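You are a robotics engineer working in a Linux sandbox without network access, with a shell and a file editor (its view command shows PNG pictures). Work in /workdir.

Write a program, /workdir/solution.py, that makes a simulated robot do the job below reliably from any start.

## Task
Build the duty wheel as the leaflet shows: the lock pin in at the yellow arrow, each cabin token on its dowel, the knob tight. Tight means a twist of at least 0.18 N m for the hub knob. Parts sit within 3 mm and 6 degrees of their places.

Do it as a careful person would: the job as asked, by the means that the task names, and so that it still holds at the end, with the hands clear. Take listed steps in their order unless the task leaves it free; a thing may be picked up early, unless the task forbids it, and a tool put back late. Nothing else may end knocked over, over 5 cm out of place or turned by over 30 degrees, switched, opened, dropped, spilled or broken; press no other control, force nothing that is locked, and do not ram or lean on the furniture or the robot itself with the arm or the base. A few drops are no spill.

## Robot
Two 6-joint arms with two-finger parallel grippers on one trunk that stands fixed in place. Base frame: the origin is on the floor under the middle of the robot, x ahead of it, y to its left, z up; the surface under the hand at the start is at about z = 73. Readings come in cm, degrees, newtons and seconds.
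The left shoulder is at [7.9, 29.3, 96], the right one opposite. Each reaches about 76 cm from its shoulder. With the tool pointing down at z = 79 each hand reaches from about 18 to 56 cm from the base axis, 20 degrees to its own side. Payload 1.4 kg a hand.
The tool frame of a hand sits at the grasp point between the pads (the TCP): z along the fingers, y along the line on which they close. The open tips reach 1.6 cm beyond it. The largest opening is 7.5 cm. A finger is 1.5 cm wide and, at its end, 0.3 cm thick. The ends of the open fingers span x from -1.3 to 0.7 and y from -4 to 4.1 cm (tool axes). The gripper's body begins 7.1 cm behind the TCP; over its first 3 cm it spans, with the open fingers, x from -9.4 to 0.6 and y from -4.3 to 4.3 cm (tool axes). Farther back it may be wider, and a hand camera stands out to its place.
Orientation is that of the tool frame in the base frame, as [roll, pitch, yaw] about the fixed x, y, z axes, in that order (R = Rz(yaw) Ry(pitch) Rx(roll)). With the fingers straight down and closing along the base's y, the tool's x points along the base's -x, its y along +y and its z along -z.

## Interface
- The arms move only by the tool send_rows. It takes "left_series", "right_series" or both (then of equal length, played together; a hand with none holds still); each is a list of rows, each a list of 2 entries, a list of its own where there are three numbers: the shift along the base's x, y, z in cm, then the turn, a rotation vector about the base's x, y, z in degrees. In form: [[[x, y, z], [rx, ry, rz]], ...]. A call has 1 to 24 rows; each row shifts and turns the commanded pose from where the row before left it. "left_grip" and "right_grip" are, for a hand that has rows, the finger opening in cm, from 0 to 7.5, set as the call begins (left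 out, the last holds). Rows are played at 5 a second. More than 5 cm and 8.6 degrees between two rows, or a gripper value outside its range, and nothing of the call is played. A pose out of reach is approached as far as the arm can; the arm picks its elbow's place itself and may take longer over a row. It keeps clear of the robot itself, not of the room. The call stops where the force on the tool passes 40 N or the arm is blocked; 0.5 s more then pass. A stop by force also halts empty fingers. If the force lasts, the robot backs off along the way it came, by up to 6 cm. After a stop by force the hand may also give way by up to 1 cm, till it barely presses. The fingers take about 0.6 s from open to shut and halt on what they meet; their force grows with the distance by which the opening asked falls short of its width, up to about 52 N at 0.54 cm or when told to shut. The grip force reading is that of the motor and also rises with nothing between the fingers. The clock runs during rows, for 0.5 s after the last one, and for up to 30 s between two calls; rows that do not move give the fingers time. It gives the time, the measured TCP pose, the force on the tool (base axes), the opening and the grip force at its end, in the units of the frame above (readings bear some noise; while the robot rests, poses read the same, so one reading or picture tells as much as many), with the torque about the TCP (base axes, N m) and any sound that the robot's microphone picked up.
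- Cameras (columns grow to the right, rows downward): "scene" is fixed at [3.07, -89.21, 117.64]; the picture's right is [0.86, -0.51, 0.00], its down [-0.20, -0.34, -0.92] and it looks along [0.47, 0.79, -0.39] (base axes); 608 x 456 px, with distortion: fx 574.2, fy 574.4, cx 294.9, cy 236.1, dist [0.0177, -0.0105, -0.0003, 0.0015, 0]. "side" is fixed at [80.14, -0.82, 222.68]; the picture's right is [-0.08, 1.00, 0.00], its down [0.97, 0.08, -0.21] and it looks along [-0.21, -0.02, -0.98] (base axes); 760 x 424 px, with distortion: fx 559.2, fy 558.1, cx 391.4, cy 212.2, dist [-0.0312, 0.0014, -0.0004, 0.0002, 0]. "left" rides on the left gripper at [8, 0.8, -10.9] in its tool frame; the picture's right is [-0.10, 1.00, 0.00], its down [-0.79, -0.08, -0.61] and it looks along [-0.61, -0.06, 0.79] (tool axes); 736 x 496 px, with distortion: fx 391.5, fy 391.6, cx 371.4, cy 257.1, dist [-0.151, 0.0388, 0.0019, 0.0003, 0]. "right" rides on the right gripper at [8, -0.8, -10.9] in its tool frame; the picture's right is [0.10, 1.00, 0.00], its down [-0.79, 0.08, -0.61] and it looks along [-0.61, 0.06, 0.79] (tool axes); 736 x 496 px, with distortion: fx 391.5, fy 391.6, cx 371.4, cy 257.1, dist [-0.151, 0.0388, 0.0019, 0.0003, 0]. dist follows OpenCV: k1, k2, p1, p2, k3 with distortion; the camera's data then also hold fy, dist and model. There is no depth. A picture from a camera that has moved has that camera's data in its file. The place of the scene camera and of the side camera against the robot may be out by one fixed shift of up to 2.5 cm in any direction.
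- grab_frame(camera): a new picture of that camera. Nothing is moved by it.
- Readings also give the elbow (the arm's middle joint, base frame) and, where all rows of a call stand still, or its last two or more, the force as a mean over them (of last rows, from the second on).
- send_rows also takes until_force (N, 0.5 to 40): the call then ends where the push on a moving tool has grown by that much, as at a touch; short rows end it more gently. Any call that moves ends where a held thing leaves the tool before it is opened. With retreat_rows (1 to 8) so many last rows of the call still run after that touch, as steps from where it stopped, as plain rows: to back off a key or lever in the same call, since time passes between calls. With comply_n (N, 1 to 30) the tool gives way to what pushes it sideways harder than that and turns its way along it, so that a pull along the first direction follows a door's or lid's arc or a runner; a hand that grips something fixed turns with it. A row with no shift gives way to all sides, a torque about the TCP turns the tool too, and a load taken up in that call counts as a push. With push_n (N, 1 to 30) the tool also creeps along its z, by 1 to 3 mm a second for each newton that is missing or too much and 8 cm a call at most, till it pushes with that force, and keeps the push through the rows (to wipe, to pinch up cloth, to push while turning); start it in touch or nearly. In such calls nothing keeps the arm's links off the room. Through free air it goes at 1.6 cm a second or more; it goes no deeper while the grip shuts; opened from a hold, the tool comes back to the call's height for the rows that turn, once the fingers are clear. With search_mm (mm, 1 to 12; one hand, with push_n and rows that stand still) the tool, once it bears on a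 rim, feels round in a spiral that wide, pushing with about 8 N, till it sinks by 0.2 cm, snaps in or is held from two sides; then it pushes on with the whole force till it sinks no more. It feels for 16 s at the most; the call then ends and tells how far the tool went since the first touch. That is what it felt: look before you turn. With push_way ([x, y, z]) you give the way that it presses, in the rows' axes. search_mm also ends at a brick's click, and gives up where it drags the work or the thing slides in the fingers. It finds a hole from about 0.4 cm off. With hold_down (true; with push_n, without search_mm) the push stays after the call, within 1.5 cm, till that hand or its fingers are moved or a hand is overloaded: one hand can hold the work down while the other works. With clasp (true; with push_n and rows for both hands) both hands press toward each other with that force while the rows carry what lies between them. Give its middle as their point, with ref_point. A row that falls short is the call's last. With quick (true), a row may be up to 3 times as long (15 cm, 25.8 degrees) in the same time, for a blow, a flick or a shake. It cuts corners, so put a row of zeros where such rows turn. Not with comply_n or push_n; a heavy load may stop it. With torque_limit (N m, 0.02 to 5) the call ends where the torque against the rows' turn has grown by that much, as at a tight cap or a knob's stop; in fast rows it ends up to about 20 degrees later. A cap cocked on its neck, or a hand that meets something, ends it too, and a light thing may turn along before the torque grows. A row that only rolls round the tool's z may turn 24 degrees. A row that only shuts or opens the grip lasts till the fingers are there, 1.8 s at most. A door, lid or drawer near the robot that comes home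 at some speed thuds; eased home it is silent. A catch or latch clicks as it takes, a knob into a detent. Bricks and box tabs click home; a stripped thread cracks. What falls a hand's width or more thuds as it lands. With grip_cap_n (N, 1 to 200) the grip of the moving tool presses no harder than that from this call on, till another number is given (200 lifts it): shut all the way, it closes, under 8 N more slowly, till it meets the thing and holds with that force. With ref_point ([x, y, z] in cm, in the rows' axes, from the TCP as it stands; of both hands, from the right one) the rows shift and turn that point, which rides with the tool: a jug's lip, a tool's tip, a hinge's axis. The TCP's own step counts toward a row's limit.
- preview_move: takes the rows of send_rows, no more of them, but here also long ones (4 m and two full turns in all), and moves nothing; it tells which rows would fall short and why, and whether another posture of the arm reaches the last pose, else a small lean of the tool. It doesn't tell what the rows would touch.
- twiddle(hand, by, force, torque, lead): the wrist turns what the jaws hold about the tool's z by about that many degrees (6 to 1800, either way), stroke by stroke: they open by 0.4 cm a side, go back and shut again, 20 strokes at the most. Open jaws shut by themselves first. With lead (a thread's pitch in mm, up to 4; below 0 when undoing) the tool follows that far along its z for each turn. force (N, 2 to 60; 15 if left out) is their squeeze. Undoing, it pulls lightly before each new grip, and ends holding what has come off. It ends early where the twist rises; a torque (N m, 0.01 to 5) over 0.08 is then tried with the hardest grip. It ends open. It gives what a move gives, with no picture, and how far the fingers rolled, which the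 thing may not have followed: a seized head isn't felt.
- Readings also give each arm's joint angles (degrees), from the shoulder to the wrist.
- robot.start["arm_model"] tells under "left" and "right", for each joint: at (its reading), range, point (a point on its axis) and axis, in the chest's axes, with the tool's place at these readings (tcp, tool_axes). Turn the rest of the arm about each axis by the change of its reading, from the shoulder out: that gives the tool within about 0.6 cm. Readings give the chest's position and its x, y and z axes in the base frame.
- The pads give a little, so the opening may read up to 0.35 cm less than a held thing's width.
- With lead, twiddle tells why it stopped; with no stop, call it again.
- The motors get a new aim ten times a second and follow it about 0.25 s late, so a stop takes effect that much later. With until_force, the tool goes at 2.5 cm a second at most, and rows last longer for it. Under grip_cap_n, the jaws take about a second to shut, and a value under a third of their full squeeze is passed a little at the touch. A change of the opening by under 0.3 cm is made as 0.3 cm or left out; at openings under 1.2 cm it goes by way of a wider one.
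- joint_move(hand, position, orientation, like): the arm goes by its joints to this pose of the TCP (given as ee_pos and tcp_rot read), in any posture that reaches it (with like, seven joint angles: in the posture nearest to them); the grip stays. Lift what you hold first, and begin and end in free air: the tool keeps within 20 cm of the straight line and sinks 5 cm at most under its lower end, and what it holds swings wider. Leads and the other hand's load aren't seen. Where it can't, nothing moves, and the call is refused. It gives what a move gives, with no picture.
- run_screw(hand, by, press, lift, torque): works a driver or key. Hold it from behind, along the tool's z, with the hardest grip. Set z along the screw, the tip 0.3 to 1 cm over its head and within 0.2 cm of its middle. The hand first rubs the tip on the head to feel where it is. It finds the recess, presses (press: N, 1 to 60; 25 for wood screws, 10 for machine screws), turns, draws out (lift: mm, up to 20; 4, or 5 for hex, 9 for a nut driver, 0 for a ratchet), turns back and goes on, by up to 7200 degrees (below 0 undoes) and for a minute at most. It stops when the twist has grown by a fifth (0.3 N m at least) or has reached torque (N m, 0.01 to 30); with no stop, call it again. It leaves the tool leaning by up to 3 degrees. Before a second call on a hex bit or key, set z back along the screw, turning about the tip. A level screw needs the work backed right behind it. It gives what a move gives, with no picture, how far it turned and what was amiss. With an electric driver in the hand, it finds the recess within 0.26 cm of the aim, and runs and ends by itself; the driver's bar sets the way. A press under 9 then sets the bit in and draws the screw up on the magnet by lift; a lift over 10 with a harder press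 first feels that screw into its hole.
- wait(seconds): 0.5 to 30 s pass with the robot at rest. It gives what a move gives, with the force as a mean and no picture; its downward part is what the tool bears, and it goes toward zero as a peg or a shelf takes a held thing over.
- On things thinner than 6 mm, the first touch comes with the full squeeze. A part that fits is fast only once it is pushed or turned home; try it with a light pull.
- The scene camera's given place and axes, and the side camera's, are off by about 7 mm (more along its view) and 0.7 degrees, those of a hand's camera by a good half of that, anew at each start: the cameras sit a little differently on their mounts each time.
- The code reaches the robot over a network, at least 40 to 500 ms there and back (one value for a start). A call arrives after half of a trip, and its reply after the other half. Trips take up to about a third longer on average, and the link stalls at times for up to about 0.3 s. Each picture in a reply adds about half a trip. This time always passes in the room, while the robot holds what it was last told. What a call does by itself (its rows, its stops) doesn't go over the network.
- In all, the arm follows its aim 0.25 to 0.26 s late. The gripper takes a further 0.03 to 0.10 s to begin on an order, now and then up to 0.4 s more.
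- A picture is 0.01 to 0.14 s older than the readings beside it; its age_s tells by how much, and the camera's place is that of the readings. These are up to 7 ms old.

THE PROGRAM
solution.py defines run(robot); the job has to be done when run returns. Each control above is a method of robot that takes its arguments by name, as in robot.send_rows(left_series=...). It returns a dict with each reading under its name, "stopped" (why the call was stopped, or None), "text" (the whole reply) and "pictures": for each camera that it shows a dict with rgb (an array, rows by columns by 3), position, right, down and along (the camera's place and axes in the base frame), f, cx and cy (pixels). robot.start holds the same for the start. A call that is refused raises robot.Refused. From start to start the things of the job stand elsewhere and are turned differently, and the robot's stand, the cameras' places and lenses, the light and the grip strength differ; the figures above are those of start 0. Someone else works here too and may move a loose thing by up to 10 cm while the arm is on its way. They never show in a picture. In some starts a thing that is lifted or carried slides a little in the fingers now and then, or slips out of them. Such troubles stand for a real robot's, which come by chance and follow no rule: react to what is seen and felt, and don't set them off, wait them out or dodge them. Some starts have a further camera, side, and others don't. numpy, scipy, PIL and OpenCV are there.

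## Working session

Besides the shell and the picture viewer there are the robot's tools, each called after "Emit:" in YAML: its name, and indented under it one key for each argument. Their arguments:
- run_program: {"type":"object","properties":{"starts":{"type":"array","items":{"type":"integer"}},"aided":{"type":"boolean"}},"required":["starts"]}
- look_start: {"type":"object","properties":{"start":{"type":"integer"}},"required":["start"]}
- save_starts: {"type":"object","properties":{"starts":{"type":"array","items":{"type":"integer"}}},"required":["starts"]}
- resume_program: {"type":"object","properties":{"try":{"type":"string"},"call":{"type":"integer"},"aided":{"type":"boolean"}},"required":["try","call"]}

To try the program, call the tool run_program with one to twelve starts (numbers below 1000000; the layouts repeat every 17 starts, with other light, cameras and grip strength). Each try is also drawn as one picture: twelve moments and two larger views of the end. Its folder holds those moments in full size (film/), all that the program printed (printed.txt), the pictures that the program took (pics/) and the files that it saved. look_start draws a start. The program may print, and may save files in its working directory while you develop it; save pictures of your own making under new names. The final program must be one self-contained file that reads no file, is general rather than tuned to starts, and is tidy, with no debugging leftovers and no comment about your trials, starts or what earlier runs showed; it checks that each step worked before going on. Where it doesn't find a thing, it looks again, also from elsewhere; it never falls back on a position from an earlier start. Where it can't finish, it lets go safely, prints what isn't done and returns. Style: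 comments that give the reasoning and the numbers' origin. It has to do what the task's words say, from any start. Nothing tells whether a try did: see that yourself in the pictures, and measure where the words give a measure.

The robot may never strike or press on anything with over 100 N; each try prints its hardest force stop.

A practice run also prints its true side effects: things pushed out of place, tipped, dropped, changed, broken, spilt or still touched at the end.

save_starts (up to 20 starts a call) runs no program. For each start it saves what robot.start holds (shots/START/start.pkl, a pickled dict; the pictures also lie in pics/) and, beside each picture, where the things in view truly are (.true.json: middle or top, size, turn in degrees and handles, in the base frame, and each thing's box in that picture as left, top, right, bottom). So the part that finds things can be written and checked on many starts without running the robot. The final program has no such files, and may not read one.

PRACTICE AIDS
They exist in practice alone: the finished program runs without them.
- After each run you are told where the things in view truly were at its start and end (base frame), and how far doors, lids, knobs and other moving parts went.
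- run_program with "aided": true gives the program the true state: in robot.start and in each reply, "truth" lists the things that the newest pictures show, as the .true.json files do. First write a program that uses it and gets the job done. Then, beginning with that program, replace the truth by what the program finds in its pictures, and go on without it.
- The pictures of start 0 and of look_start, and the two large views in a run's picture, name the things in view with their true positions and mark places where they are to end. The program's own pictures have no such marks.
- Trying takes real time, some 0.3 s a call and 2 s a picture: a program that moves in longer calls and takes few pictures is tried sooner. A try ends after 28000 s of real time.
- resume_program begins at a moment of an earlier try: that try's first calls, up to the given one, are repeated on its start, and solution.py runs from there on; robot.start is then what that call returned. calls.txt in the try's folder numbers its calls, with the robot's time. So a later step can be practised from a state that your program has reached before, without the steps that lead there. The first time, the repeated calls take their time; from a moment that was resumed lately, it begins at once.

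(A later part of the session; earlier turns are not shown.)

Emit:
run_program:
  starts: [101,102,103,104,106,108,109,110,111,112,114,116]

```text
start 101: the program ran to its end; ended at 980 s after 470 calls; force stops 0; side effects: none; picture: runs/041_start101/film.png
truly, at the start (base frame, cm): duty board middle [37.5, -15.7, 76.2], turned 98.0 degrees; spacer ring middle [64.1, 0.3, 73.4], turned -133.0 degrees; brass collar middle [32.6, 15.8, 73.4], turned 122.0 degrees; dowel disc middle [44.8, -51.1, 74.2], turned -166.0 degrees; lock pin middle [64.9, -20.9, 75.7], turned 96.0 degrees; blue cabin token middle [51.9, 25.5, 73.7], turned -132.0 degrees; yellow cabin token middle [53.7, 7.6, 73.7], turned -72.0 degrees; red cabin token middle [26.4, 24.6, 73.7], turned 49.0 degrees; green cabin token middle [32.9, 9.6, 73.7], turned -99.0 degrees; purple cabin token middle [55.5, 36.6, 73.7], turned -108.0 degrees; orange cabin token middle [40.8, 11.2, 73.7], turned -161.0 degrees; hub knob middle [68.9, 29.7, 74.1], turned -101.0 degrees; pin holder middle [62.5, -33.0, 74.6], turned -90.0 degrees
truly, at the end (base frame, cm): duty board middle [37.4, -15.5, 76.2], turned 98.0 degrees; spacer ring middle [37.5, -15.5, 74.8], turned -148.0 degrees; brass collar middle [37.4, -15.5, 78.1], turned 85.0 degrees; dowel disc middle [37.5, -15.5, 76.5], turned 97.0 degrees; lock pin middle [28.9, -16.7, 76.2], turned 142.0 degrees; blue cabin token middle [31.4, -12.9, 76.8], turned 141.0 degrees; yellow cabin token middle [36.6, -9.0, 76.8], turned -100.0 degrees; red cabin token middle [42.7, -11.6, 76.8], turned 5.0 degrees; green cabin token middle [43.5, -18.1, 76.8], turned -138.0 degrees; purple cabin token middle [38.3, -22.1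, 76.8], turned -175.0 degrees; orange cabin token middle [32.2, -19.5, 76.8], turned 155.0 degrees; hub knob middle [37.4, -15.5, 79.6], turned 174.0 degrees; pin holder middle [62.5, -33.0, 74.6], turned -90.0 degrees
Trouble: the right arm was stopped: stopped in row 8 (right hand): the held thing left the tool; the commanded pose is now the measured one.
Trouble: the disc has been moved.
The knob was tightened to a reading of 0.45 N m.
The duty wheel is built.

start 102: the program ran to its end; ended at 1140 s after 487 calls; force stops 0; side effects: none; picture: runs/041_start102/film.png
truly, at the start (base frame, cm): duty board middle [58.4, -7.9, 76.2], turned -89.0 degrees; spacer ring middle [76.3, 38.5, 73.4], turned 67.0 degrees; brass collar middle [60.7, 11.9, 73.4], turned -41.0 degrees; dowel disc middle [48.6, -40.0, 74.2], turned 155.0 degrees; lock pin middle [65.2, -39.7, 75.7], turned -122.0 degrees; blue cabin token middle [42.1, 24.1, 73.7], turned -107.0 degrees; yellow cabin token middle [51.4, 14.2, 73.7], turned 142.0 degrees; red cabin token middle [32.9, 30.6, 73.7], turned -29.0 degrees; green cabin token middle [32.8, 10.3, 73.7], turned 84.0 degrees; purple cabin token middle [47.4, 34.0, 73.7], turned 19.0 degrees; orange cabin token middle [42.3, 14.8, 73.7], turned -143.0 degrees; hub knob middle [58.6, 30.4, 74.1], turned -72.0 degrees; pin holder middle [67.5, -28.0, 74.6], turned -90.0 degrees
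truly, at the end (base frame, cm): duty board middle [58.4, -7.9, 76.2], turned -89.0 degrees; spacer ring middle [58.4, -8.0, 74.9], turned 42.0 degrees; brass collar middle [62.0, -0.2, 76.5], turned -42.0 degrees; dowel disc middle [58.4, -8.0, 76.5], turned -87.0 degrees; lock pin middle [67.0, -7.7, 76.2], turned -97.0 degrees; blue cabin token middle [64.3, -11.0, 76.8], turned -145.0 degrees; yellow cabin token middle [58.7, -14.5, 76.9], turned 116.0 degrees; red cabin token middle [52.9, -11.5, 76.9], turned -101.0 degrees; green cabin token middle [52.6, -4.9, 76.9], turned 55.0 degrees; purple cabin token middle [58.1, -1.4, 76.8], turned 51.0 degrees; orange cabin token middle [64.0, -4.5, 76.8], turned 180.0 degrees; hub knob middle [58.6, 30.4, 74.1], turned -72.0 degrees; pin holder middle [67.5, -28.0, 74.6], turned -90.0 degrees
Trouble: the left arm was stopped: stopped in row 8 (left hand): the held thing left the tool; the commanded pose is now the measured one.
Trouble: the collar is not where it was.
Trouble: the collar is not where it was.
Trouble: the collar is not where it was.
Trouble: the collar is not where it was.
Trouble: the collar is not where it was.
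Not done: the collar is not on, the knob is not on, the knob is not tight.

start 103: the program ran to its end; ended at 962 s after 467 calls; force stops 0; side effects: none; picture: runs/041_start103/film.png
truly, at the start (base frame, cm): duty board middle [52.7, 2.6, 76.2], turned -91.0 degrees; spacer ring middle [73.7, 32.6, 73.4], turned 6.0 degrees; brass collar middle [32.5, 27.2, 73.4], turned 87.0 degrees; dowel disc middle [37.3, -33.7, 74.2], turned 74.0 degrees; lock pin middle [55.0, -27.4, 75.7], turned 79.0 degrees; blue cabin token middle [21.6, 30.7, 73.7], turned 139.0 degrees; yellow cabin token middle [47.1, 24.9, 73.7], turned -80.0 degrees; red cabin token middle [42.8, 41.1, 73.7], turned 168.0 degrees; green cabin token middle [31.4, 12.2, 73.7], turned -136.0 degrees; purple cabin token middle [65.3, 41.0, 73.7], turned 123.0 degrees; orange cabin token middle [54.9, 23.6, 73.7], turned -94.0 degrees; hub knob middle [57.0, 48.8, 74.1], turned -147.0 degrees; pin holder middle [62.5, -18.0, 74.6], turned -90.0 degrees
truly, at the end (base frame, cm): duty board middle [52.7, 2.7, 76.2], turned -91.0 degrees; spacer ring middle [52.7, 2.8, 74.8], turned -21.0 degrees; brass collar middle [52.7, 2.7, 78.1], turned 76.0 degrees; dowel disc middle [52.7, 2.7, 76.5], turned -92.0 degrees; lock pin middle [61.3, 2.5, 76.2], turned 108.0 degrees; blue cabin token middle [58.3, -0.8, 76.8], turned 74.0 degrees; yellow cabin token middle [52.5, -3.8, 76.8], turned -112.0 degrees; red cabin token middle [46.9, -0.3, 76.8], turned 112.0 degrees; green cabin token middle [47.1, 6.3, 76.8], turned -132.0 degrees; purple cabin token middle [53.0, 9.3, 76.8], turned 88.0 degrees; orange cabin token middle [58.6, 5.8, 76.8], turned -111.0 degrees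; hub knob middle [52.7, 2.7, 79.6], turned 152.0 degrees; pin holder middle [62.5, -18.0, 74.6], turned -90.0 degrees
The knob was tightened to a reading of 0.45 N m.
The duty wheel is built.

start 104: the program ran to its end; ended at 927 s after 440 calls; force stops 0; side effects: none; picture: runs/041_start104/film.png
truly, at the start (base frame, cm): duty board middle [52.5, -6.0, 76.2], turned -90.0 degrees; spacer ring middle [57.6, 21.3, 73.4], turned 173.0 degrees; brass collar middle [64.7, 15.9, 73.4], turned 176.0 degrees; dowel disc middle [42.9, -39.9, 74.2], turned -119.0 degrees; lock pin middle [62.4, -23.4, 75.7], turned -3.0 degrees; blue cabin token middle [27.0, 21.1, 73.7], turned 122.0 degrees; yellow cabin token middle [48.7, 17.1, 73.7], turned -90.0 degrees; red cabin token middle [24.7, 31.1, 73.7], turned -136.0 degrees; green cabin token middle [30.1, 11.8, 73.7], turned -118.0 degrees; purple cabin token middle [51.7, 37.3, 73.7], turned -148.0 degrees; orange cabin token middle [39.4, 30.6, 73.7], turned 54.0 degrees; hub knob middle [61.9, 37.4, 74.1], turned -34.0 degrees; pin holder middle [62.5, -28.0, 74.6], turned -90.0 degrees
truly, at the end (base frame, cm): duty board middle [52.4, -6.0, 76.2], turned -90.0 degrees; spacer ring middle [52.4, -6.0, 74.8], turned 144.0 degrees; brass collar middle [52.4, -6.0, 78.1], turned 150.0 degrees; dowel disc middle [52.4, -6.0, 76.5], turned -90.0 degrees; lock pin middle [61.0, -6.0, 76.2], turned 13.0 degrees; blue cabin token middle [58.2, -9.3, 76.8], turned 75.0 degrees; yellow cabin token middle [52.5, -12.6, 76.8], turned -118.0 degrees; red cabin token middle [46.8, -9.3, 76.8], turned 103.0 degrees; green cabin token middle [46.7, -2.7, 76.8], turned -146.0 degrees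; purple cabin token middle [52.4, 0.7, 76.8], turned 168.0 degrees; orange cabin token middle [58.2, -2.6, 76.8], turned 20.0 degrees; hub knob middle [52.4, -6.0, 79.6], turned -105.0 degrees; pin holder middle [62.5, -28.0, 74.6], turned -90.0 degrees
The knob was tightened to a reading of 0.43 N m.
The duty wheel is built.

start 106: the program ran to its end; ended at 1057 s after 444 calls; force stops 0; side effects: none; picture: runs/041_start106/film.png
truly, at the start (base frame, cm): duty board middle [52.5, -11.0, 76.2], turned -90.0 degrees; spacer ring middle [62.3, 9.9, 73.4], turned 177.0 degrees; brass collar middle [41.1, 20.0, 73.4], turned -9.0 degrees; dowel disc middle [35.2, -45.3, 74.2], turned 116.0 degrees; lock pin middle [68.7, -30.3, 75.7], turned -55.0 degrees; blue cabin token middle [24.9, 11.3, 73.7], turned 95.0 degrees; yellow cabin token middle [48.6, 9.6, 73.7], turned 76.0 degrees; red cabin token middle [41.5, 33.3, 73.7], turned -17.0 degrees; green cabin token middle [32.9, 4.5, 73.7], turned 46.0 degrees; purple cabin token middle [62.1, 27.6, 73.7], turned 92.0 degrees; orange cabin token middle [55.5, 9.4, 73.7], turned -101.0 degrees; hub knob middle [57.0, 20.6, 74.1], turned 128.0 degrees
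truly, at the end (base frame, cm): duty board middle [52.4, -10.9, 76.2], turned -90.0 degrees; spacer ring middle [52.4, -10.9, 74.8], turned 161.0 degrees; brass collar middle [52.4, -10.9, 78.1], turned -42.0 degrees; dowel disc middle [52.3, -10.9, 76.5], turned -90.0 degrees; lock pin middle [60.9, -11.0, 76.2], turned -36.0 degrees; blue cabin token middle [58.0, -14.2, 76.8], turned 41.0 degrees; yellow cabin token middle [52.3, -17.5, 76.8], turned 46.0 degrees; red cabin token middle [46.7, -14.2, 76.8], turned -73.0 degrees; green cabin token middle [46.6, -7.6, 76.8], turned 26.0 degrees; purple cabin token middle [52.4, -4.3, 76.8], turned 57.0 degrees; orange cabin token middle [58.1, -7.6, 76.8], turned -133.0 degrees; hub knob middle [52.4, -10.9, 79.6], turned 76.0 degrees; pin holder middle [62.5, -33.0, 74.6], turned -90.0 degrees
The knob was tightened to a reading of 0.36 N m.
The duty wheel is built.

start 108: the program ran to its end; ended at 1017 s after 418 calls; force stops 0; side effects: none; picture: runs/041_start108/film.png
truly, at the start (base frame, cm): duty board middle [45.9, -4.9, 76.2], turned -3.0 degrees; spacer ring middle [40.3, 17.3, 73.4], turned -38.0 degrees; brass collar middle [66.6, 11.1, 73.4], turned -92.0 degrees; dowel disc middle [38.2, -39.1, 74.2], turned -50.0 degrees; lock pin middle [65.2, -16.8, 75.7], turned 39.0 degrees; blue cabin token middle [24.9, 17.4, 73.7], turned 168.0 degrees; yellow cabin token middle [49.6, 17.0, 73.7], turned 3.0 degrees; red cabin token middle [29.4, 29.0, 73.7], turned -71.0 degrees; green cabin token middle [32.6, 17.4, 73.7], turned 105.0 degrees; purple cabin token middle [50.2, 32.0, 73.7], turned 31.0 degrees; orange cabin token middle [56.9, 20.5, 73.7], turned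 -93.0 degrees; hub knob middle [57.9, 35.2, 74.1], turned -97.0 degrees; pin holder middle [62.5, -28.0, 74.6], turned -90.0 degrees
truly, at the end (base frame, cm): duty board middle [45.9, -4.9, 76.2], turned -3.0 degrees; spacer ring middle [45.9, -4.9, 74.8], turned -60.0 degrees; brass collar middle [45.9, -4.9, 78.1], turned -116.0 degrees; dowel disc middle [45.9, -4.9, 76.5], turned -4.0 degrees; lock pin middle [46.5, 3.7, 76.2], turned 67.0 degrees; blue cabin token middle [49.6, 0.6, 76.8], turned -153.0 degrees; yellow cabin token middle [52.5, -5.3, 76.8], turned -19.0 degrees; red cabin token middle [48.8, -10.9, 76.8], turned -108.0 degrees; green cabin token middle [42.2, -10.4, 76.8], turned 72.0 degrees; purple cabin token middle [39.4, -4.4, 76.8], turned -19.0 degrees; orange cabin token middle [43.0, 1.1, 76.8], turned -82.0 degrees; hub knob middle [45.9, -4.9, 79.6], turned -166.0 degrees; pin holder middle [62.5, -28.0, 74.6], turned -90.0 degrees
Trouble: the red has been moved.
The knob was tightened to a reading of 0.45 N m.
The duty wheel is built.

start 109: the program ran to its end; ended at 1001 s after 431 calls; force stops 0; side effects: none; picture: runs/041_start109/film.png
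truly, at the start (base frame, cm): duty board middle [47.7, 5.2, 76.2], turned -1.0 degrees; spacer ring middle [61.4, 30.1, 73.4], turned 75.0 degrees; brass collar middle [40.0, 27.4, 73.4], turned 3.0 degrees; dowel disc middle [27.6, -29.8, 74.2], turned 31.0 degrees; lock pin middle [56.9, -17.4, 75.7], turned 80.0 degrees; blue cabin token middle [39.1, 38.2, 73.7], turned -91.0 degrees; yellow cabin token middle [47.3, 26.2, 73.7], turned -97.0 degrees; red cabin token middle [37.9, 46.9, 73.7], turned 121.0 degrees; green cabin token middle [26.4, 23.6, 73.7], turned -66.0 degrees; purple cabin token middle [49.1, 49.1, 73.7], turned -73.0 degrees; orange cabin token middle [51.1, 37.4, 73.7], turned -102.0 degrees; hub knob middle [56.5, 45.4, 74.1], turned 49.0 degrees; pin holder middle [62.5, -18.0, 74.6], turned -90.0 degrees
truly, at the end (base frame, cm): duty board middle [47.7, 5.3, 76.2], turned -1.0 degrees; spacer ring middle [47.7, 5.3, 74.8], turned 44.0 degrees; brass collar middle [47.7, 5.3, 78.1], turned -25.0 degrees; dowel disc middle [47.7, 5.3, 76.5], turned 1.0 degrees; lock pin middle [47.7, 13.8, 76.2], turned 116.0 degrees; blue cabin token middle [50.9, 11.1, 76.8], turned -129.0 degrees; yellow cabin token middle [54.3, 5.4, 76.8], turned -119.0 degrees; red cabin token middle [51.1, -0.4, 76.8], turned 57.0 degrees; green cabin token middle [44.5, -0.4, 76.8], turned -38.0 degrees; purple cabin token middle [41.1, 5.3, 76.8], turned -135.0 degrees; orange cabin token middle [44.3, 11.0, 76.8], turned -90.0 degrees; hub knob middle [47.7, 5.3, 79.6], turned -29.0 degrees; pin holder middle [62.5, -18.0, 74.6], turned -90.0 degrees
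The knob was tightened to a reading of 0.49 N m.
The duty wheel is built.

start 110: the program ran to its end; ended at 490 s after 203 calls; force stops 0; side effects: none; picture: runs/041_start110/film.png
truly, at the start (base frame, cm): duty board middle [50.6, -2.5, 76.2], turned -91.0 degrees; spacer ring middle [55.6, 21.0, 73.4], turned 154.0 degrees; brass collar middle [69.1, 25.1, 73.4], turned 99.0 degrees; dowel disc middle [43.7, -38.1, 74.2], turned 153.0 degrees; lock pin middle [71.2, -25.6, 75.7], turned -64.0 degrees; blue cabin token middle [22.8, 28.7, 73.7], turned -33.0 degrees; yellow cabin token middle [47.2, 19.7, 73.7], turned -165.0 degrees; red cabin token middle [29.2, 36.0, 73.7], turned 94.0 degrees; green cabin token middle [26.1, 18.5, 73.7], turned -152.0 degrees; purple cabin token middle [40.4, 42.2, 73.7], turned 169.0 degrees; orange cabin token middle [48.1, 31.0, 73.7], turned 156.0 degrees; hub knob middle [59.4, 33.4, 74.1], turned -12.0 degrees; pin holder middle [62.5, -23.0, 74.6], turned -90.0 degrees
truly, at the end (base frame, cm): duty board middle [50.6, -2.5, 76.2], turned -91.0 degrees; spacer ring middle [50.6, -2.5, 74.9], turned 127.0 degrees; brass collar middle [69.1, 25.1, 73.4], turned 99.0 degrees; dowel disc middle [50.5, -2.5, 76.5], turned -91.0 degrees; lock pin middle [59.1, -2.6, 76.2], turned -40.0 degrees; blue cabin token middle [18.5, 10.9, 73.7], turned -89.0 degrees; yellow cabin token middle [47.2, 19.7, 73.7], turned -165.0 degrees; red cabin token middle [29.2, 36.0, 73.7], turned 94.0 degrees; green cabin token middle [26.1, 18.5, 73.7], turned -152.0 degrees; purple cabin token middle [40.4, 42.2, 73.7], turned 169.0 degrees; orange cabin token middle [48.1, 31.0, 73.7], turned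 156.0 degrees; hub knob middle [59.4, 33.4, 74.1], turned -12.0 degrees; pin holder middle [62.5, -23.0, 74.6], turned -90.0 degrees
Trouble: the left arm was stopped: out of reach.
Trouble: the left arm was stopped: out of reach.
Trouble: the right arm was stopped: out of reach.
Trouble: the right arm was stopped: out of reach.
Trouble: the left arm was stopped: out of reach.
Trouble: the right arm was stopped: out of reach.
Trouble: the left arm was stopped: out of reach.
Not done: the blue is not on, the yellow is not on, the red is not on, the green is not on, the purple is not on, the orange is not on, the collar is not on, the knob is not on, the knob is not tight.

start 111: the program ran to its end; ended at 929 s after 455 calls; force stops 0; side effects: none; picture: runs/041_start111/film.png
truly, at the start (base frame, cm): duty board middle [52.4, -1.6, 76.2], turned -88.0 degrees; spacer ring middle [56.2, 26.1, 73.4], turned 134.0 degrees; brass collar middle [66.7, 19.3, 73.4], turned -75.0 degrees; dowel disc middle [35.8, -35.4, 74.2], turned 102.0 degrees; lock pin middle [59.5, -26.4, 76.3], turned -15.0 degrees; blue cabin token middle [31.2, 24.0, 73.7], turned -81.0 degrees; yellow cabin token middle [46.2, 21.7, 73.7], turned 117.0 degrees; red cabin token middle [20.9, 38.7, 73.7], turned -81.0 degrees; green cabin token middle [24.1, 4.8, 73.7], turned -141.0 degrees; purple cabin token middle [56.1, 40.2, 73.7], turned -147.0 degrees; orange cabin token middle [43.2, 30.1, 73.7], turned -40.0 degrees; hub knob middle [64.7, 26.8, 74.1], turned -92.0 degrees; pin holder middle [55.7, -25.1, 74.6], turned -69.0 degrees
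truly, at the end (base frame, cm): duty board middle [52.2, -1.6, 76.2], turned -88.0 degrees; spacer ring middle [52.2, -1.6, 74.8], turned 106.0 degrees; brass collar middle [52.2, -1.6, 78.1], turned -99.0 degrees; dowel disc middle [52.2, -1.6, 76.5], turned -87.0 degrees; lock pin middle [60.8, -1.2, 76.2], turned 11.0 degrees; blue cabin token middle [58.1, -4.6, 76.8], turned -120.0 degrees; yellow cabin token middle [52.6, -8.2, 76.8], turned 88.0 degrees; red cabin token middle [46.6, -5.2, 76.8], turned 163.0 degrees; green cabin token middle [46.4, 1.4, 76.8], turned -101.0 degrees; purple cabin token middle [51.9, 5.0, 76.8], turned 169.0 degrees; orange cabin token middle [57.8, 2.0, 76.8], turned -69.0 degrees; hub knob middle [52.2, -1.6, 79.6], turned -145.0 degrees; pin holder middle [55.5, -25.2, 74.6], turned -72.0 degrees
The knob was tightened to a reading of 0.51 N m.
The duty wheel is built.

start 112: the program ran to its end; ended at 930 s after 455 calls; force stops 0; side effects: none; picture: runs/041_start112/film.png
truly, at the start (base frame, cm): duty board middle [52.5, 4.0, 76.2], turned -90.0 degrees; spacer ring middle [30.2, 30.3, 73.4], turned -33.0 degrees; brass collar middle [46.8, 40.6, 73.4], turned -109.0 degrees; dowel disc middle [40.8, -26.8, 74.2], turned 34.0 degrees; lock pin middle [60.2, -29.6, 75.7], turned -173.0 degrees; blue cabin token middle [40.3, 32.9, 73.7], turned -80.0 degrees; yellow cabin token middle [52.6, 26.2, 73.7], turned -80.0 degrees; red cabin token middle [30.1, 44.1, 73.7], turned 57.0 degrees; green cabin token middle [27.4, 18.4, 73.7], turned -179.0 degrees; purple cabin token middle [52.9, 43.0, 73.7], turned -168.0 degrees; orange cabin token middle [55.5, 34.1, 73.7], turned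 152.0 degrees; hub knob middle [65.3, 38.9, 74.1], turned -153.0 degrees; pin holder middle [62.5, -18.0, 74.6], turned -90.0 degrees
truly, at the end (base frame, cm): duty board middle [52.4, 4.1, 76.2], turned -90.0 degrees; spacer ring middle [52.4, 4.1, 74.8], turned -89.0 degrees; brass collar middle [52.4, 4.1, 78.1], turned -156.0 degrees; dowel disc middle [52.4, 4.1, 76.5], turned -91.0 degrees; lock pin middle [61.0, 4.0, 76.2], turned -138.0 degrees; blue cabin token middle [58.1, 0.7, 76.8], turned -95.0 degrees; yellow cabin token middle [52.3, -2.5, 76.8], turned -114.0 degrees; red cabin token middle [46.6, 0.9, 76.8], turned -24.0 degrees; green cabin token middle [46.7, 7.4, 76.8], turned 166.0 degrees; purple cabin token middle [52.5, 10.7, 76.8], turned 147.0 degrees; orange cabin token middle [58.2, 7.3, 76.8], turned 122.0 degrees; hub knob middle [52.4, 4.1, 79.6], turned 150.0 degrees; pin holder middle [62.5, -18.0, 74.6], turned -90.0 degrees
Trouble: the left arm was stopped: stopped in row 8 (left hand): the held thing left the tool; the commanded pose is now the measured one.
The knob was tightened to a reading of 0.48 N m.
The duty wheel is built.

start 114: the program ran to its end; ended at 1000 s after 428 calls; force stops 0; side effects: none; picture: runs/041_start114/film.png
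truly, at the start (base frame, cm): duty board middle [49.2, -0.1, 76.2], turned -4.0 degrees; spacer ring middle [63.3, 28.0, 73.4], turned -83.0 degrees; brass collar middle [59.6, 20.3, 73.4], turned -110.0 degrees; dowel disc middle [41.9, -33.0, 74.2], turned -24.0 degrees; lock pin middle [60.8, -25.8, 76.3], turned -94.0 degrees; blue cabin token middle [32.6, 20.5, 73.7], turned -73.0 degrees; yellow cabin token middle [52.1, 20.4, 73.7], turned 32.0 degrees; red cabin token middle [25.7, 36.7, 73.7], turned -46.0 degrees; green cabin token middle [36.2, 30.9, 73.7], turned 25.0 degrees; purple cabin token middle [47.3, 45.2, 73.7], turned 168.0 degrees; orange cabin token middle [50.6, 31.2, 73.7], turned -60.0 degrees; hub knob middle [56.4, 38.9, 74.1], turned 156.0 degrees; pin holder middle [60.8, -25.8, 74.6], turned -94.0 degrees
truly, at the end (base frame, cm): duty board middle [49.2, 0.1, 76.2], turned -4.0 degrees; spacer ring middle [49.2, 0.1, 74.8], turned -116.0 degrees; brass collar middle [49.2, 0.1, 78.1], turned -142.0 degrees; dowel disc middle [49.2, 0.1, 76.5], turned -3.0 degrees; lock pin middle [49.7, 8.7, 76.2], turned -55.0 degrees; blue cabin token middle [52.8, 5.7, 76.8], turned -80.0 degrees; yellow cabin token middle [55.8, -0.2, 76.8], turned 12.0 degrees; red cabin token middle [52.2, -5.7, 76.8], turned -154.0 degrees; green cabin token middle [45.6, -5.4, 76.8], turned -20.0 degrees; purple cabin token middle [42.6, 0.5, 76.8], turned 107.0 degrees; orange cabin token middle [46.2, 6.0, 76.8], turned -55.0 degrees; hub knob middle [49.2, 0.1, 79.6], turned 83.0 degrees; pin holder middle [60.8, -25.8, 74.6], turned -94.0 degrees
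The knob was tightened to a reading of 0.43 N m.
The duty wheel is built.

start 116: the program ran to its end; ended at 1182 s after 485 calls; force stops 0; side effects: none; picture: runs/041_start116/film.png
truly, at the start (base frame, cm): duty board middle [52.5, -6.0, 76.2], turned -90.0 degrees; spacer ring middle [64.6, 29.8, 73.4], turned -145.0 degrees; brass collar middle [24.2, 7.6, 73.4], turned 168.0 degrees; dowel disc middle [48.0, -35.5, 74.2], turned -20.0 degrees; lock pin middle [67.8, -24.2, 75.7], turned -129.0 degrees; blue cabin token middle [38.4, 26.7, 73.7], turned 126.0 degrees; yellow cabin token middle [51.9, 15.2, 73.7], turned -53.0 degrees; red cabin token middle [45.0, 35.8, 73.7], turned -133.0 degrees; green cabin token middle [32.3, 14.3, 73.7], turned 14.0 degrees; purple cabin token middle [55.3, 31.7, 73.7], turned 124.0 degrees; orange cabin token middle [46.4, 24.3, 73.7], turned -31.0 degrees; hub knob middle [61.6, 17.0, 74.1], turned -87.0 degrees; pin holder middle [62.5, -28.0, 74.6], turned -90.0 degrees
truly, at the end (base frame, cm): duty board middle [52.5, -6.0, 76.2], turned -90.0 degrees; spacer ring middle [52.5, -6.0, 74.8], turned 178.0 degrees; brass collar middle [52.4, -6.0, 78.1], turned 118.0 degrees; dowel disc middle [52.5, -6.0, 76.5], turned -90.0 degrees; lock pin middle [61.1, -6.0, 76.2], turned -112.0 degrees; blue cabin token middle [58.2, -9.3, 76.8], turned 76.0 degrees; yellow cabin token middle [52.5, -12.6, 76.8], turned -80.0 degrees; red cabin token middle [46.8, -9.3, 76.8], turned 172.0 degrees; green cabin token middle [46.7, -2.7, 76.8], turned -12.0 degrees; purple cabin token middle [52.5, 0.6, 76.8], turned 91.0 degrees; orange cabin token middle [58.2, -2.7, 76.8], turned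 -56.0 degrees; hub knob middle [52.5, -6.0, 79.6], turned -131.0 degrees; pin holder middle [62.5, -28.0, 74.6], turned -90.0 degrees
The knob was tightened to a reading of 0.41 N m.
The duty wheel is built.
```

```bash
cd /workdir; ls; ls runs | tail -20; wc -l src/*; ls runs/041_start110 runs/041_start102
```

```text
__pycache__
pics
runs
shots
solution.py
src
start0
w
040_start88
040_start89
040_start90
040_start92
040_start93
040_start94
040_start96
040_start98
041_start101
041_start102
041_start103
041_start104
041_start106
041_start108
041_start109
041_start110
041_start111
041_start112
041_start114
041_start116
   155 src/10_base.py
   268 src/20_view.py
   207 src/30_things.py
   313 src/40_hand.py
    61 src/50_calibrate.py
   112 src/60_plan.py
   293 src/70_job.py
   592 src/80_work.py
  2001 total
runs/041_start102:
calls.txt
dbg
film
film.png
pics
printed.txt
solution.py
state_find_parts1.pkl
state_put_blue1.pkl
state_put_collar1.pkl
state_put_collar2.pkl
state_put_collar3.pkl
state_put_collar4.pkl
state_put_collar5.pkl
state_put_collar6.pkl
state_put_collar7.pkl
state_put_collar8.pkl
state_put_collar9.pkl
state_put_disc1.pkl
state_put_green1.pkl
state_put_orange1.pkl
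state_put_pin1.pkl
state_put_purple1.pkl
state_put_red1.pkl
state_put_spacer1.pkl
state_put_spacer2.pkl
state_put_spacer3.pkl
state_put_spacer4.pkl
state_put_spacer5.pkl
state_put_spacer6.pkl
state_put_yellow1.pkl
state_turn_arrow1.pkl
trace.txt

runs/041_start110:
calls.txt
dbg
film
film.png
pics
printed.txt
solution.py
state_find_parts1.pkl
state_put_blue1.pkl
state_put_blue2.pkl
state_put_blue3.pkl
state_put_blue4.pkl
state_put_blue5.pkl
state_put_blue6.pkl
state_put_blue7.pkl
state_put_blue8.pkl
state_put_blue9.pkl
state_put_disc1.pkl
state_put_pin1.pkl
state_put_spacer1.pkl
state_turn_arrow1.pkl
trace.txt
```

```bash
cd /workdir; cat src/70_job.py
```

```text
# ------------------------------------------------------------------ the job

ORDER = ["spacer", "disc", "pin", *TOKENS, "collar", "knob"]
# Over the board's top: where each part's foot ends, and the top of the peg or hole that takes it.
SEAT = {**{name: 1.7 for name in TOKENS}, "spacer": 0.0, "disc": 0.9, "pin": -0.9, "collar": 3.3, "knob": 4.1}
ENTRY = {**{name: 2.58 for name in TOKENS}, "spacer": 5.05, "disc": 5.05, "pin": 1.7, "collar": 5.05, "knob": 5.05}
STEP = 4.0  # where the stud's threaded end widens into its shank
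# Spots (x, y) and yaws for the hand cameras, chosen so that their pictures together cover the table.
SWEEP = {"left": [(34, 22, 60), (46, 42, 60), (66, 30, 0), (34, 26, 0), (46, 14, -60), (46, 42, -90)],
         "right": [(66, -30, 60), (46, -42, 60), (46, -30, -60), (26, -30, -60), (50, -42, -90)]}


def patches(mask, least):
    """The cells of each patch of a table map that is at least so many cells wide, the largest first."""
    count, labels = cv2.connectedComponents(cv2.morphologyEx(np.uint8(mask), cv2.MORPH_OPEN, np.ones((least, least))))
    return sorted((GRID[labels == label] for label in range(1, count)), key=len, reverse=True)


def lying(board):
    """A measured pose of the board, set level and at its known height."""
    return Pose([*board.place[:2], BOARD_TOP], rot_z(board.yaw))


class Table:
    """What is known of the things on the table, and the looking that keeps it up to date."""

    def __init__(self, robot):
        self.robot = robot
        self.hands = [Hand(robot, "left"), Hand(robot, "right")]
        scene = fixed_view(robot.grab_frame(camera="scene")["pictures"]["scene"])
        self.board = find_board(scene) or Pose([50, 0, BOARD_TOP])  # if it is not seen, the hands look straight ahead
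        self.surveyed = False
        self.lost = None  # the hand whose camera has missed the board
        self.disc = Pose([0, 0, SEAT["disc"]])  # in the board's frame, once it is on the stud
        self.loose, self.built, self.dropped = {}, [], set()
        self.standing = []  # the leaflet and whatever else is no part of the wheel
        self.bare = np.zeros(GRID.shape[:2], bool)

    # ---- the first look round

    def survey(self):
        """Look at the board and over the table with both hands; calibrate them and find all things."""
        shots = []
        for hand in self.hands:
            hand.adopt(UNCALIBRATED)
        self.hands[1].glide(PARK["right"])
        for hand in self.hands:
            places = [(self.board.place, *angles) for angles in BOARD_VIEWS]
            places += [([x, y, TABLE], 40, yaw) for x, y, yaw in SWEEP[hand.side]]
            for q in (viewpoint(hand, *place) for place in places):
                if q is not None:
                    hand.glide(q)
                    shots.append((hand, hand.picture(), hand.read))
            hand.glide(PARK[hand.side])
        # The first picture is taken once more, to show that the board has stood still all the while.
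        hand, _, read = shots[0]
        hand.glide(hand.true(read))
        shots.append((hand, hand.picture(), hand.read))
        hand.glide(PARK[hand.side])
        self.study(shots)
        self.surveyed = True

    def study(self, shots):
        """A view takes 40 MB once it is analysed, so only the pictures are kept and each view is made as needed."""
        def views(hands=self.hands):
            return (hand.view_of(picture, read) for hand, picture, read in shots if hand in hands)

        for hand in self.hands:
            hand.find_lens([picture for other, picture, _ in shots if other is hand])
            hand.gain = hand.gain * np.median([table_gain(view) for view in views([hand])], axis=0)
        # Three views give a first calibration, with which the board is easily found in the others.
        sightings = {}
        for first in (True, False, False):
            for k, (hand, picture, read) in enumerate(shots):
                if first and sum(entry[0] is hand for entry in sightings.values()) >= 3:
                    continue
                view = hand.view_of(picture, read)
                seen = search_board(view) if first else fit_board(view, self.board)
                if seen and (first or seen.share > 0.8 and seen.count > 180):
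                    sightings[k] = hand, read, Pose(view.place, view.axes).inverse() * seen
            if not sightings:
                raise Trouble("the board is nowhere to be seen")
            self.board = calibrate(self.hands, list(sightings.values()))
        ends = [hand.view_of(picture, read) for hand, picture, read in (shots[0], shots[-1])]
        first, last = (fit_board(view, self.board) for view in ends)
        trace("stood", first.share, last.share, first.count, last.count, change(first, last))
        if min(first.share, last.share) < 0.7 or norm(change(first, last) * [1, 1, 0, 0, 0, 0.3]) > 0.7:
            self.board = lying(search_board(ends[1]) or self.board)
            raise Trouble("the board has been moved")
        for hand in self.hands:
            if sum(entry[0] is hand for entry in sightings.values()) < 3:
                raise Trouble(f"the {hand.side} camera did not find the board")
        self.note_best(ORDER, views())
        self.map_table(views())

    def note_best(self, names, views):
        """Believe the clearest and nearest sight of each part."""
        found = [(pose.score - 0.002 * norm(pose.place - view.place), name, pose)
                 for view in views for name in names for pose in self.spot(view, name)]
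        self.loose.update((name, pose) for _, name, pose in sorted(found, key=lambda entry: entry[0]))

    def spot(self, view, name):
        """Clear sights of a part; shadows, print and other things of its colour score 0.6 at most."""
        found = []
        for level in (TABLE, BOARD_TOP, BOARD_TOP + SEAT["blue"])[:3 if name in self.dropped else 1]:
            poses = [spot_disc(view, level)] if name == "disc" else spot_parts(view, name, level)
            found += [pose for pose in poses if pose and pose.score > 0.72 and self.level_at(pose.place) == level
                      and abs(pose.place[2] - level) < 0.9 and norm(self.board.local(pose.place)[:2]) > 2.5]
        return sorted(found, key=lambda pose: -pose.score)

    def level_at(self, place):
        across = self.board.local(place)[:2]
        if "disc" in self.built and norm(across) < 10:
            return BOARD_TOP + SEAT["blue"]
        return BOARD_TOP if np.abs(across).max() < 15 else TABLE

    def refresh(self, view):
        """Someone may have moved the loose parts: note those that are now seen elsewhere nearby."""
        for name, last in self.loose.items():
            for pose in self.spot(view, name)[:1]:
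                if 2 < norm((pose.place - last.place)[:2]) < 16 and norm(pose.place - view.place) < 45:
                    trace("moved", name, last.place, pose.place)
                    self.loose[name] = pose

    def search(self, name, near):
        """Look for a part round the given place, then over the whole table."""
        spots = []
        if near is not None:
            hand = self.nearest_first(near)[0]
            rounds = [(0, 0, 0), (-8, 0, 0), (8, 0, 0), (0, 0, 70), (0, 0, -70)]
            spots += [(hand, [near[0] + x, near[1] + y, TABLE], 34, yaw) for x, y, yaw in rounds]
        for hand in self.hands[::-1 if name in ("disc", "pin") else 1]:
            spots += [(hand, [x, y, TABLE], 40, yaw) for x, y, yaw in SWEEP[hand.side]]
            spots += [(hand, self.board.place, 34, yaw) for yaw in (50, -50)]
        for hand, *spot in spots:
            view = self.overlook(hand, *spot)
            if view:
                keep("search " + name, view)
                self.refresh(view)
                self.note_best([name], [view])
                if name in self.loose:
                    return
        raise Trouble(f"the {name} is nowhere to be seen")

    def map_table(self, views):
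        """Note where the table is bare, and what else stands on it."""
        count, paper, table = np.zeros((3, *GRID.shape[:2]))
        for view in views:
            white, seen = view.plan(view.mask("paper"), TABLE)
            count += seen
            paper += seen * white
            table += seen * view.plan(view.mask("table"), TABLE)[0]
        self.bare = table > 0.5 * count + 0.1
        other = ~self.bare & (count > 0) & (np.abs(self.board.local(GRID)[..., :2]).max(-1) > 16)
        for name, pose in self.loose.items():
            other &= np.linalg.norm(pose.local(GRID)[..., :2], axis=-1) > (PROFILE[name][0][0] + 1.5) * (name != "pin")
        near = np.linalg.norm(self.board.local(GRID)[..., :2], axis=-1) < 45
        # The leaflet is the largest white patch; it is 27 cm high and leans back.
        white = patches(other & near & (paper > 0.4 * count + 0.1) & (table < 0.2 * count), 3)
        self.standing = [Solid(cells, TABLE + 27, taper=0.3) for cells in white[:1]]
        # The pin's holder is 6 x 5 cm and 3.2 high; seen aslant it covers up to three times its foot.
        self.standing += [Solid(cells, TABLE + 3.2) for cells in patches(other & near, 7)
                          if 25 < len(cells) * CELL ** 2 < 100 and cells[:, 0].min() > 24]

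    def clear_spots(self, name):
        """Bare places in easy reach where a part can be set down for a new grip."""
        radius = PROFILE[name][0][0] + 2.5
        size = 2 * int(radius / CELL) + 1
        bare = cv2.erode(np.uint8(self.bare), cv2.getStructuringElement(cv2.MORPH_ELLIPSE, (size, size)))
        places = GRID[::4, ::4][bare[::4, ::4] > 0] + TABLE * UP
        solids = [solid for solid in self.solids(name) if solid not in BODY]
        places = [place for place in places if place[0] > 26 and clearance(place[None] - UP, solids) > 0
                  and np.abs(self.board.local(place)[:2]).max() > 15 + radius
                  and all(norm(place - pose.place) > radius + PROFILE[other][0][0] + 1
                          for other, pose in self.loose.items() if other != name)]
        spots = []
        for place in sorted(places, key=lambda place: max(hand.distance(place) for hand in self.hands)):
            if all(norm(place - other) > 7 for other in spots):
                spots.append(place)
        return spots[:8]

    # ---- the wheel as it grows

    def seat(self, name):
        """Where a part's foot belongs, in the board's frame."""
        middle = self.disc.at(dowel_of(name)) if name in TOKENS else self.disc.at(LOCK) if name == "pin" else (0, 0)
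        return np.array([middle[0], middle[1], SEAT[name]])

    def solids(self, but=None):
        corners = self.board.at([[x, y, 0] for x in (-15, 15) for y in (-15, 15)])
        solids = BODY + self.standing + [Solid(corners, BOARD_TOP - 0.3)]
        if but not in ("spacer", "disc", "collar", "knob"):
            solids.append(round_solid(self.board, STUD))
        poses = {**self.loose, **{name: self.board * Pose(self.seat(name)) for name in self.built}}
        for name, pose in poses.items():
            if name == "disc":
                solids += [round_solid(pose, HUB)] * (but not in ("disc", "collar"))
                solids += [round_solid(pose, [(10, 0.5)])] * (but != "disc")
            elif name != but:
                solids.append(round_solid(pose, PROFILE[name]))
        return solids

    def wheel_marks(self, view, pose):
        """Marks of the board and marks of the disc with its tokens, each less those that nearer things hide."""
        hidden, upper = np.zeros_like(view.hidden), []
        parts = {name: PROFILE[name] for name in self.built}
        if "disc" in parts:
            del parts["spacer"]
            parts["disc"] = HUB + [(0.4, 4.15)]  # with the stud
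        for name in sorted(parts, key=lambda name: norm(pose.at(self.seat(name)) - view.place)):
            seat = Pose(self.seat(name))
            if name in TOKENS:
                upper += [marks.moved(seat).without(view, pose, hidden) for marks in part_marks(view, pose * seat, name)]
            if name == "disc":
                upper += [marks.moved(self.disc).without(view, pose, hidden) for marks in hub_marks(view, pose * self.disc)]
            hidden = np.maximum(hidden, grown(silhouette(view, pose * seat, parts[name]), 3))
        if "disc" in parts:
            disc = pose * self.disc
            upper += [marks.moved(self.disc).without(view, pose, hidden)
                      for marks in mounted_rim_marks(view, disc) + face_marks(view, disc)]
            hidden = np.maximum(hidden, grown(silhouette(view, disc, PROFILE["disc"]), 3))
        return [marks.without(view, pose, hidden) for marks in board_marks(view, pose)], upper

    def locate(self, view, covered=None, touched=False, least=0.5):
        """Fit the wheel to a view.  In the pose returned, seat() gives the true places of pegs and holes."""
        pose = board = fit_near(view, self.board, lambda pose: sum(self.wheel_marks(view, pose), []),
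                                [0.6, 0.6, 0.25, 0.4, 0.4, 1.5], covered)
        if "disc" in self.built:  # it has two degrees of play on the pin, and tips by three under a touch
            pose = fit(view, board, lambda pose: self.wheel_marks(view, pose)[1],
                       [0.2] * 3 + [2] * 3 if touched else [0.1, 0.1, 0.05, 0.2, 0.2, 2], (18, 12, 8, 5, 3, 2), covered)
        keep("wheel", view, pose)
        if pose.share < least or pose.count < 30:
            self.lost = view.hand
            raise Trouble("the board is not where it was")
        if board.share > 0.7:
            self.board = lying(board)
        return pose

    def overlook(self, hand, place, distance, yaw=0.0):
        """A view of a place from a comfortable distance; None if this hand cannot get one."""
        q = viewpoint(hand, place, distance, yaw)
        if q is None:
            return None
        self.give_way_to(hand)
        self.travel(hand, q)
        return hand.look()

    def find_wheel(self):
        """Look for the board anew, from farther off."""
        for hand in sorted(self.hands, key=lambda hand: hand is not self.lost):
            for distance, yaw in ((36, 0), (34, 50), (34, -50), (44, 0)):
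                view = self.overlook(hand, self.board.place, distance, yaw)
                pose = view and search_board(view, "disc" in self.built)
                if pose:
                    self.board, self.lost = lying(pose), None
                    return
        raise Trouble("the board is nowhere to be seen")

    # ---- getting about

    def nearest_first(self, place):
        return sorted(self.hands, key=lambda hand: hand.distance(place))

    def park(self, hand):
        if np.abs(hand.q - PARK[hand.side]).max() > 8:
            self.travel(hand, PARK[hand.side])

    def travel(self, hand, q, opening=None, load=None, but=None):
        """Glide to q, by way of poses drawn up toward the parked one if the straight way is not clear."""
        points = hand_points(max(hand.opening, opening or 0))
        if load is not None:
            points = np.vstack([points, load])
        solids = self.solids(but) + [slab(0, 99, TABLE + 2.8)]  # any loose part may have been moved into the way

        def room(path):
            return min(clearance(forward(hand.shoulder, q).at(points), solids) for q in path)

        def drawn_up(q, share):
            return q + share * (PARK[hand.side] - q) * [0, 1, 1, 1, 1, 0]

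        wanted, paths = min(2.0, room([hand.q, q]) - 0.3), []
        for share in (0, 0.12, 0.25, 0.5, 1):
            stops = [hand.q, drawn_up(hand.q, share), drawn_up(q, share), q] if share else [hand.q, q]
            path = [step for a, b in zip(stops, stops[1:]) for step in joint_path(a, b)]
            paths.append((room(path), path))
            if paths[-1][0] > wanted:
                break
        hand.follow(max(paths, key=lambda entry: entry[0])[1], opening)

    def give_way_to(self, hand):
        self.park(self.hands[1 - self.hands.index(hand)])
```

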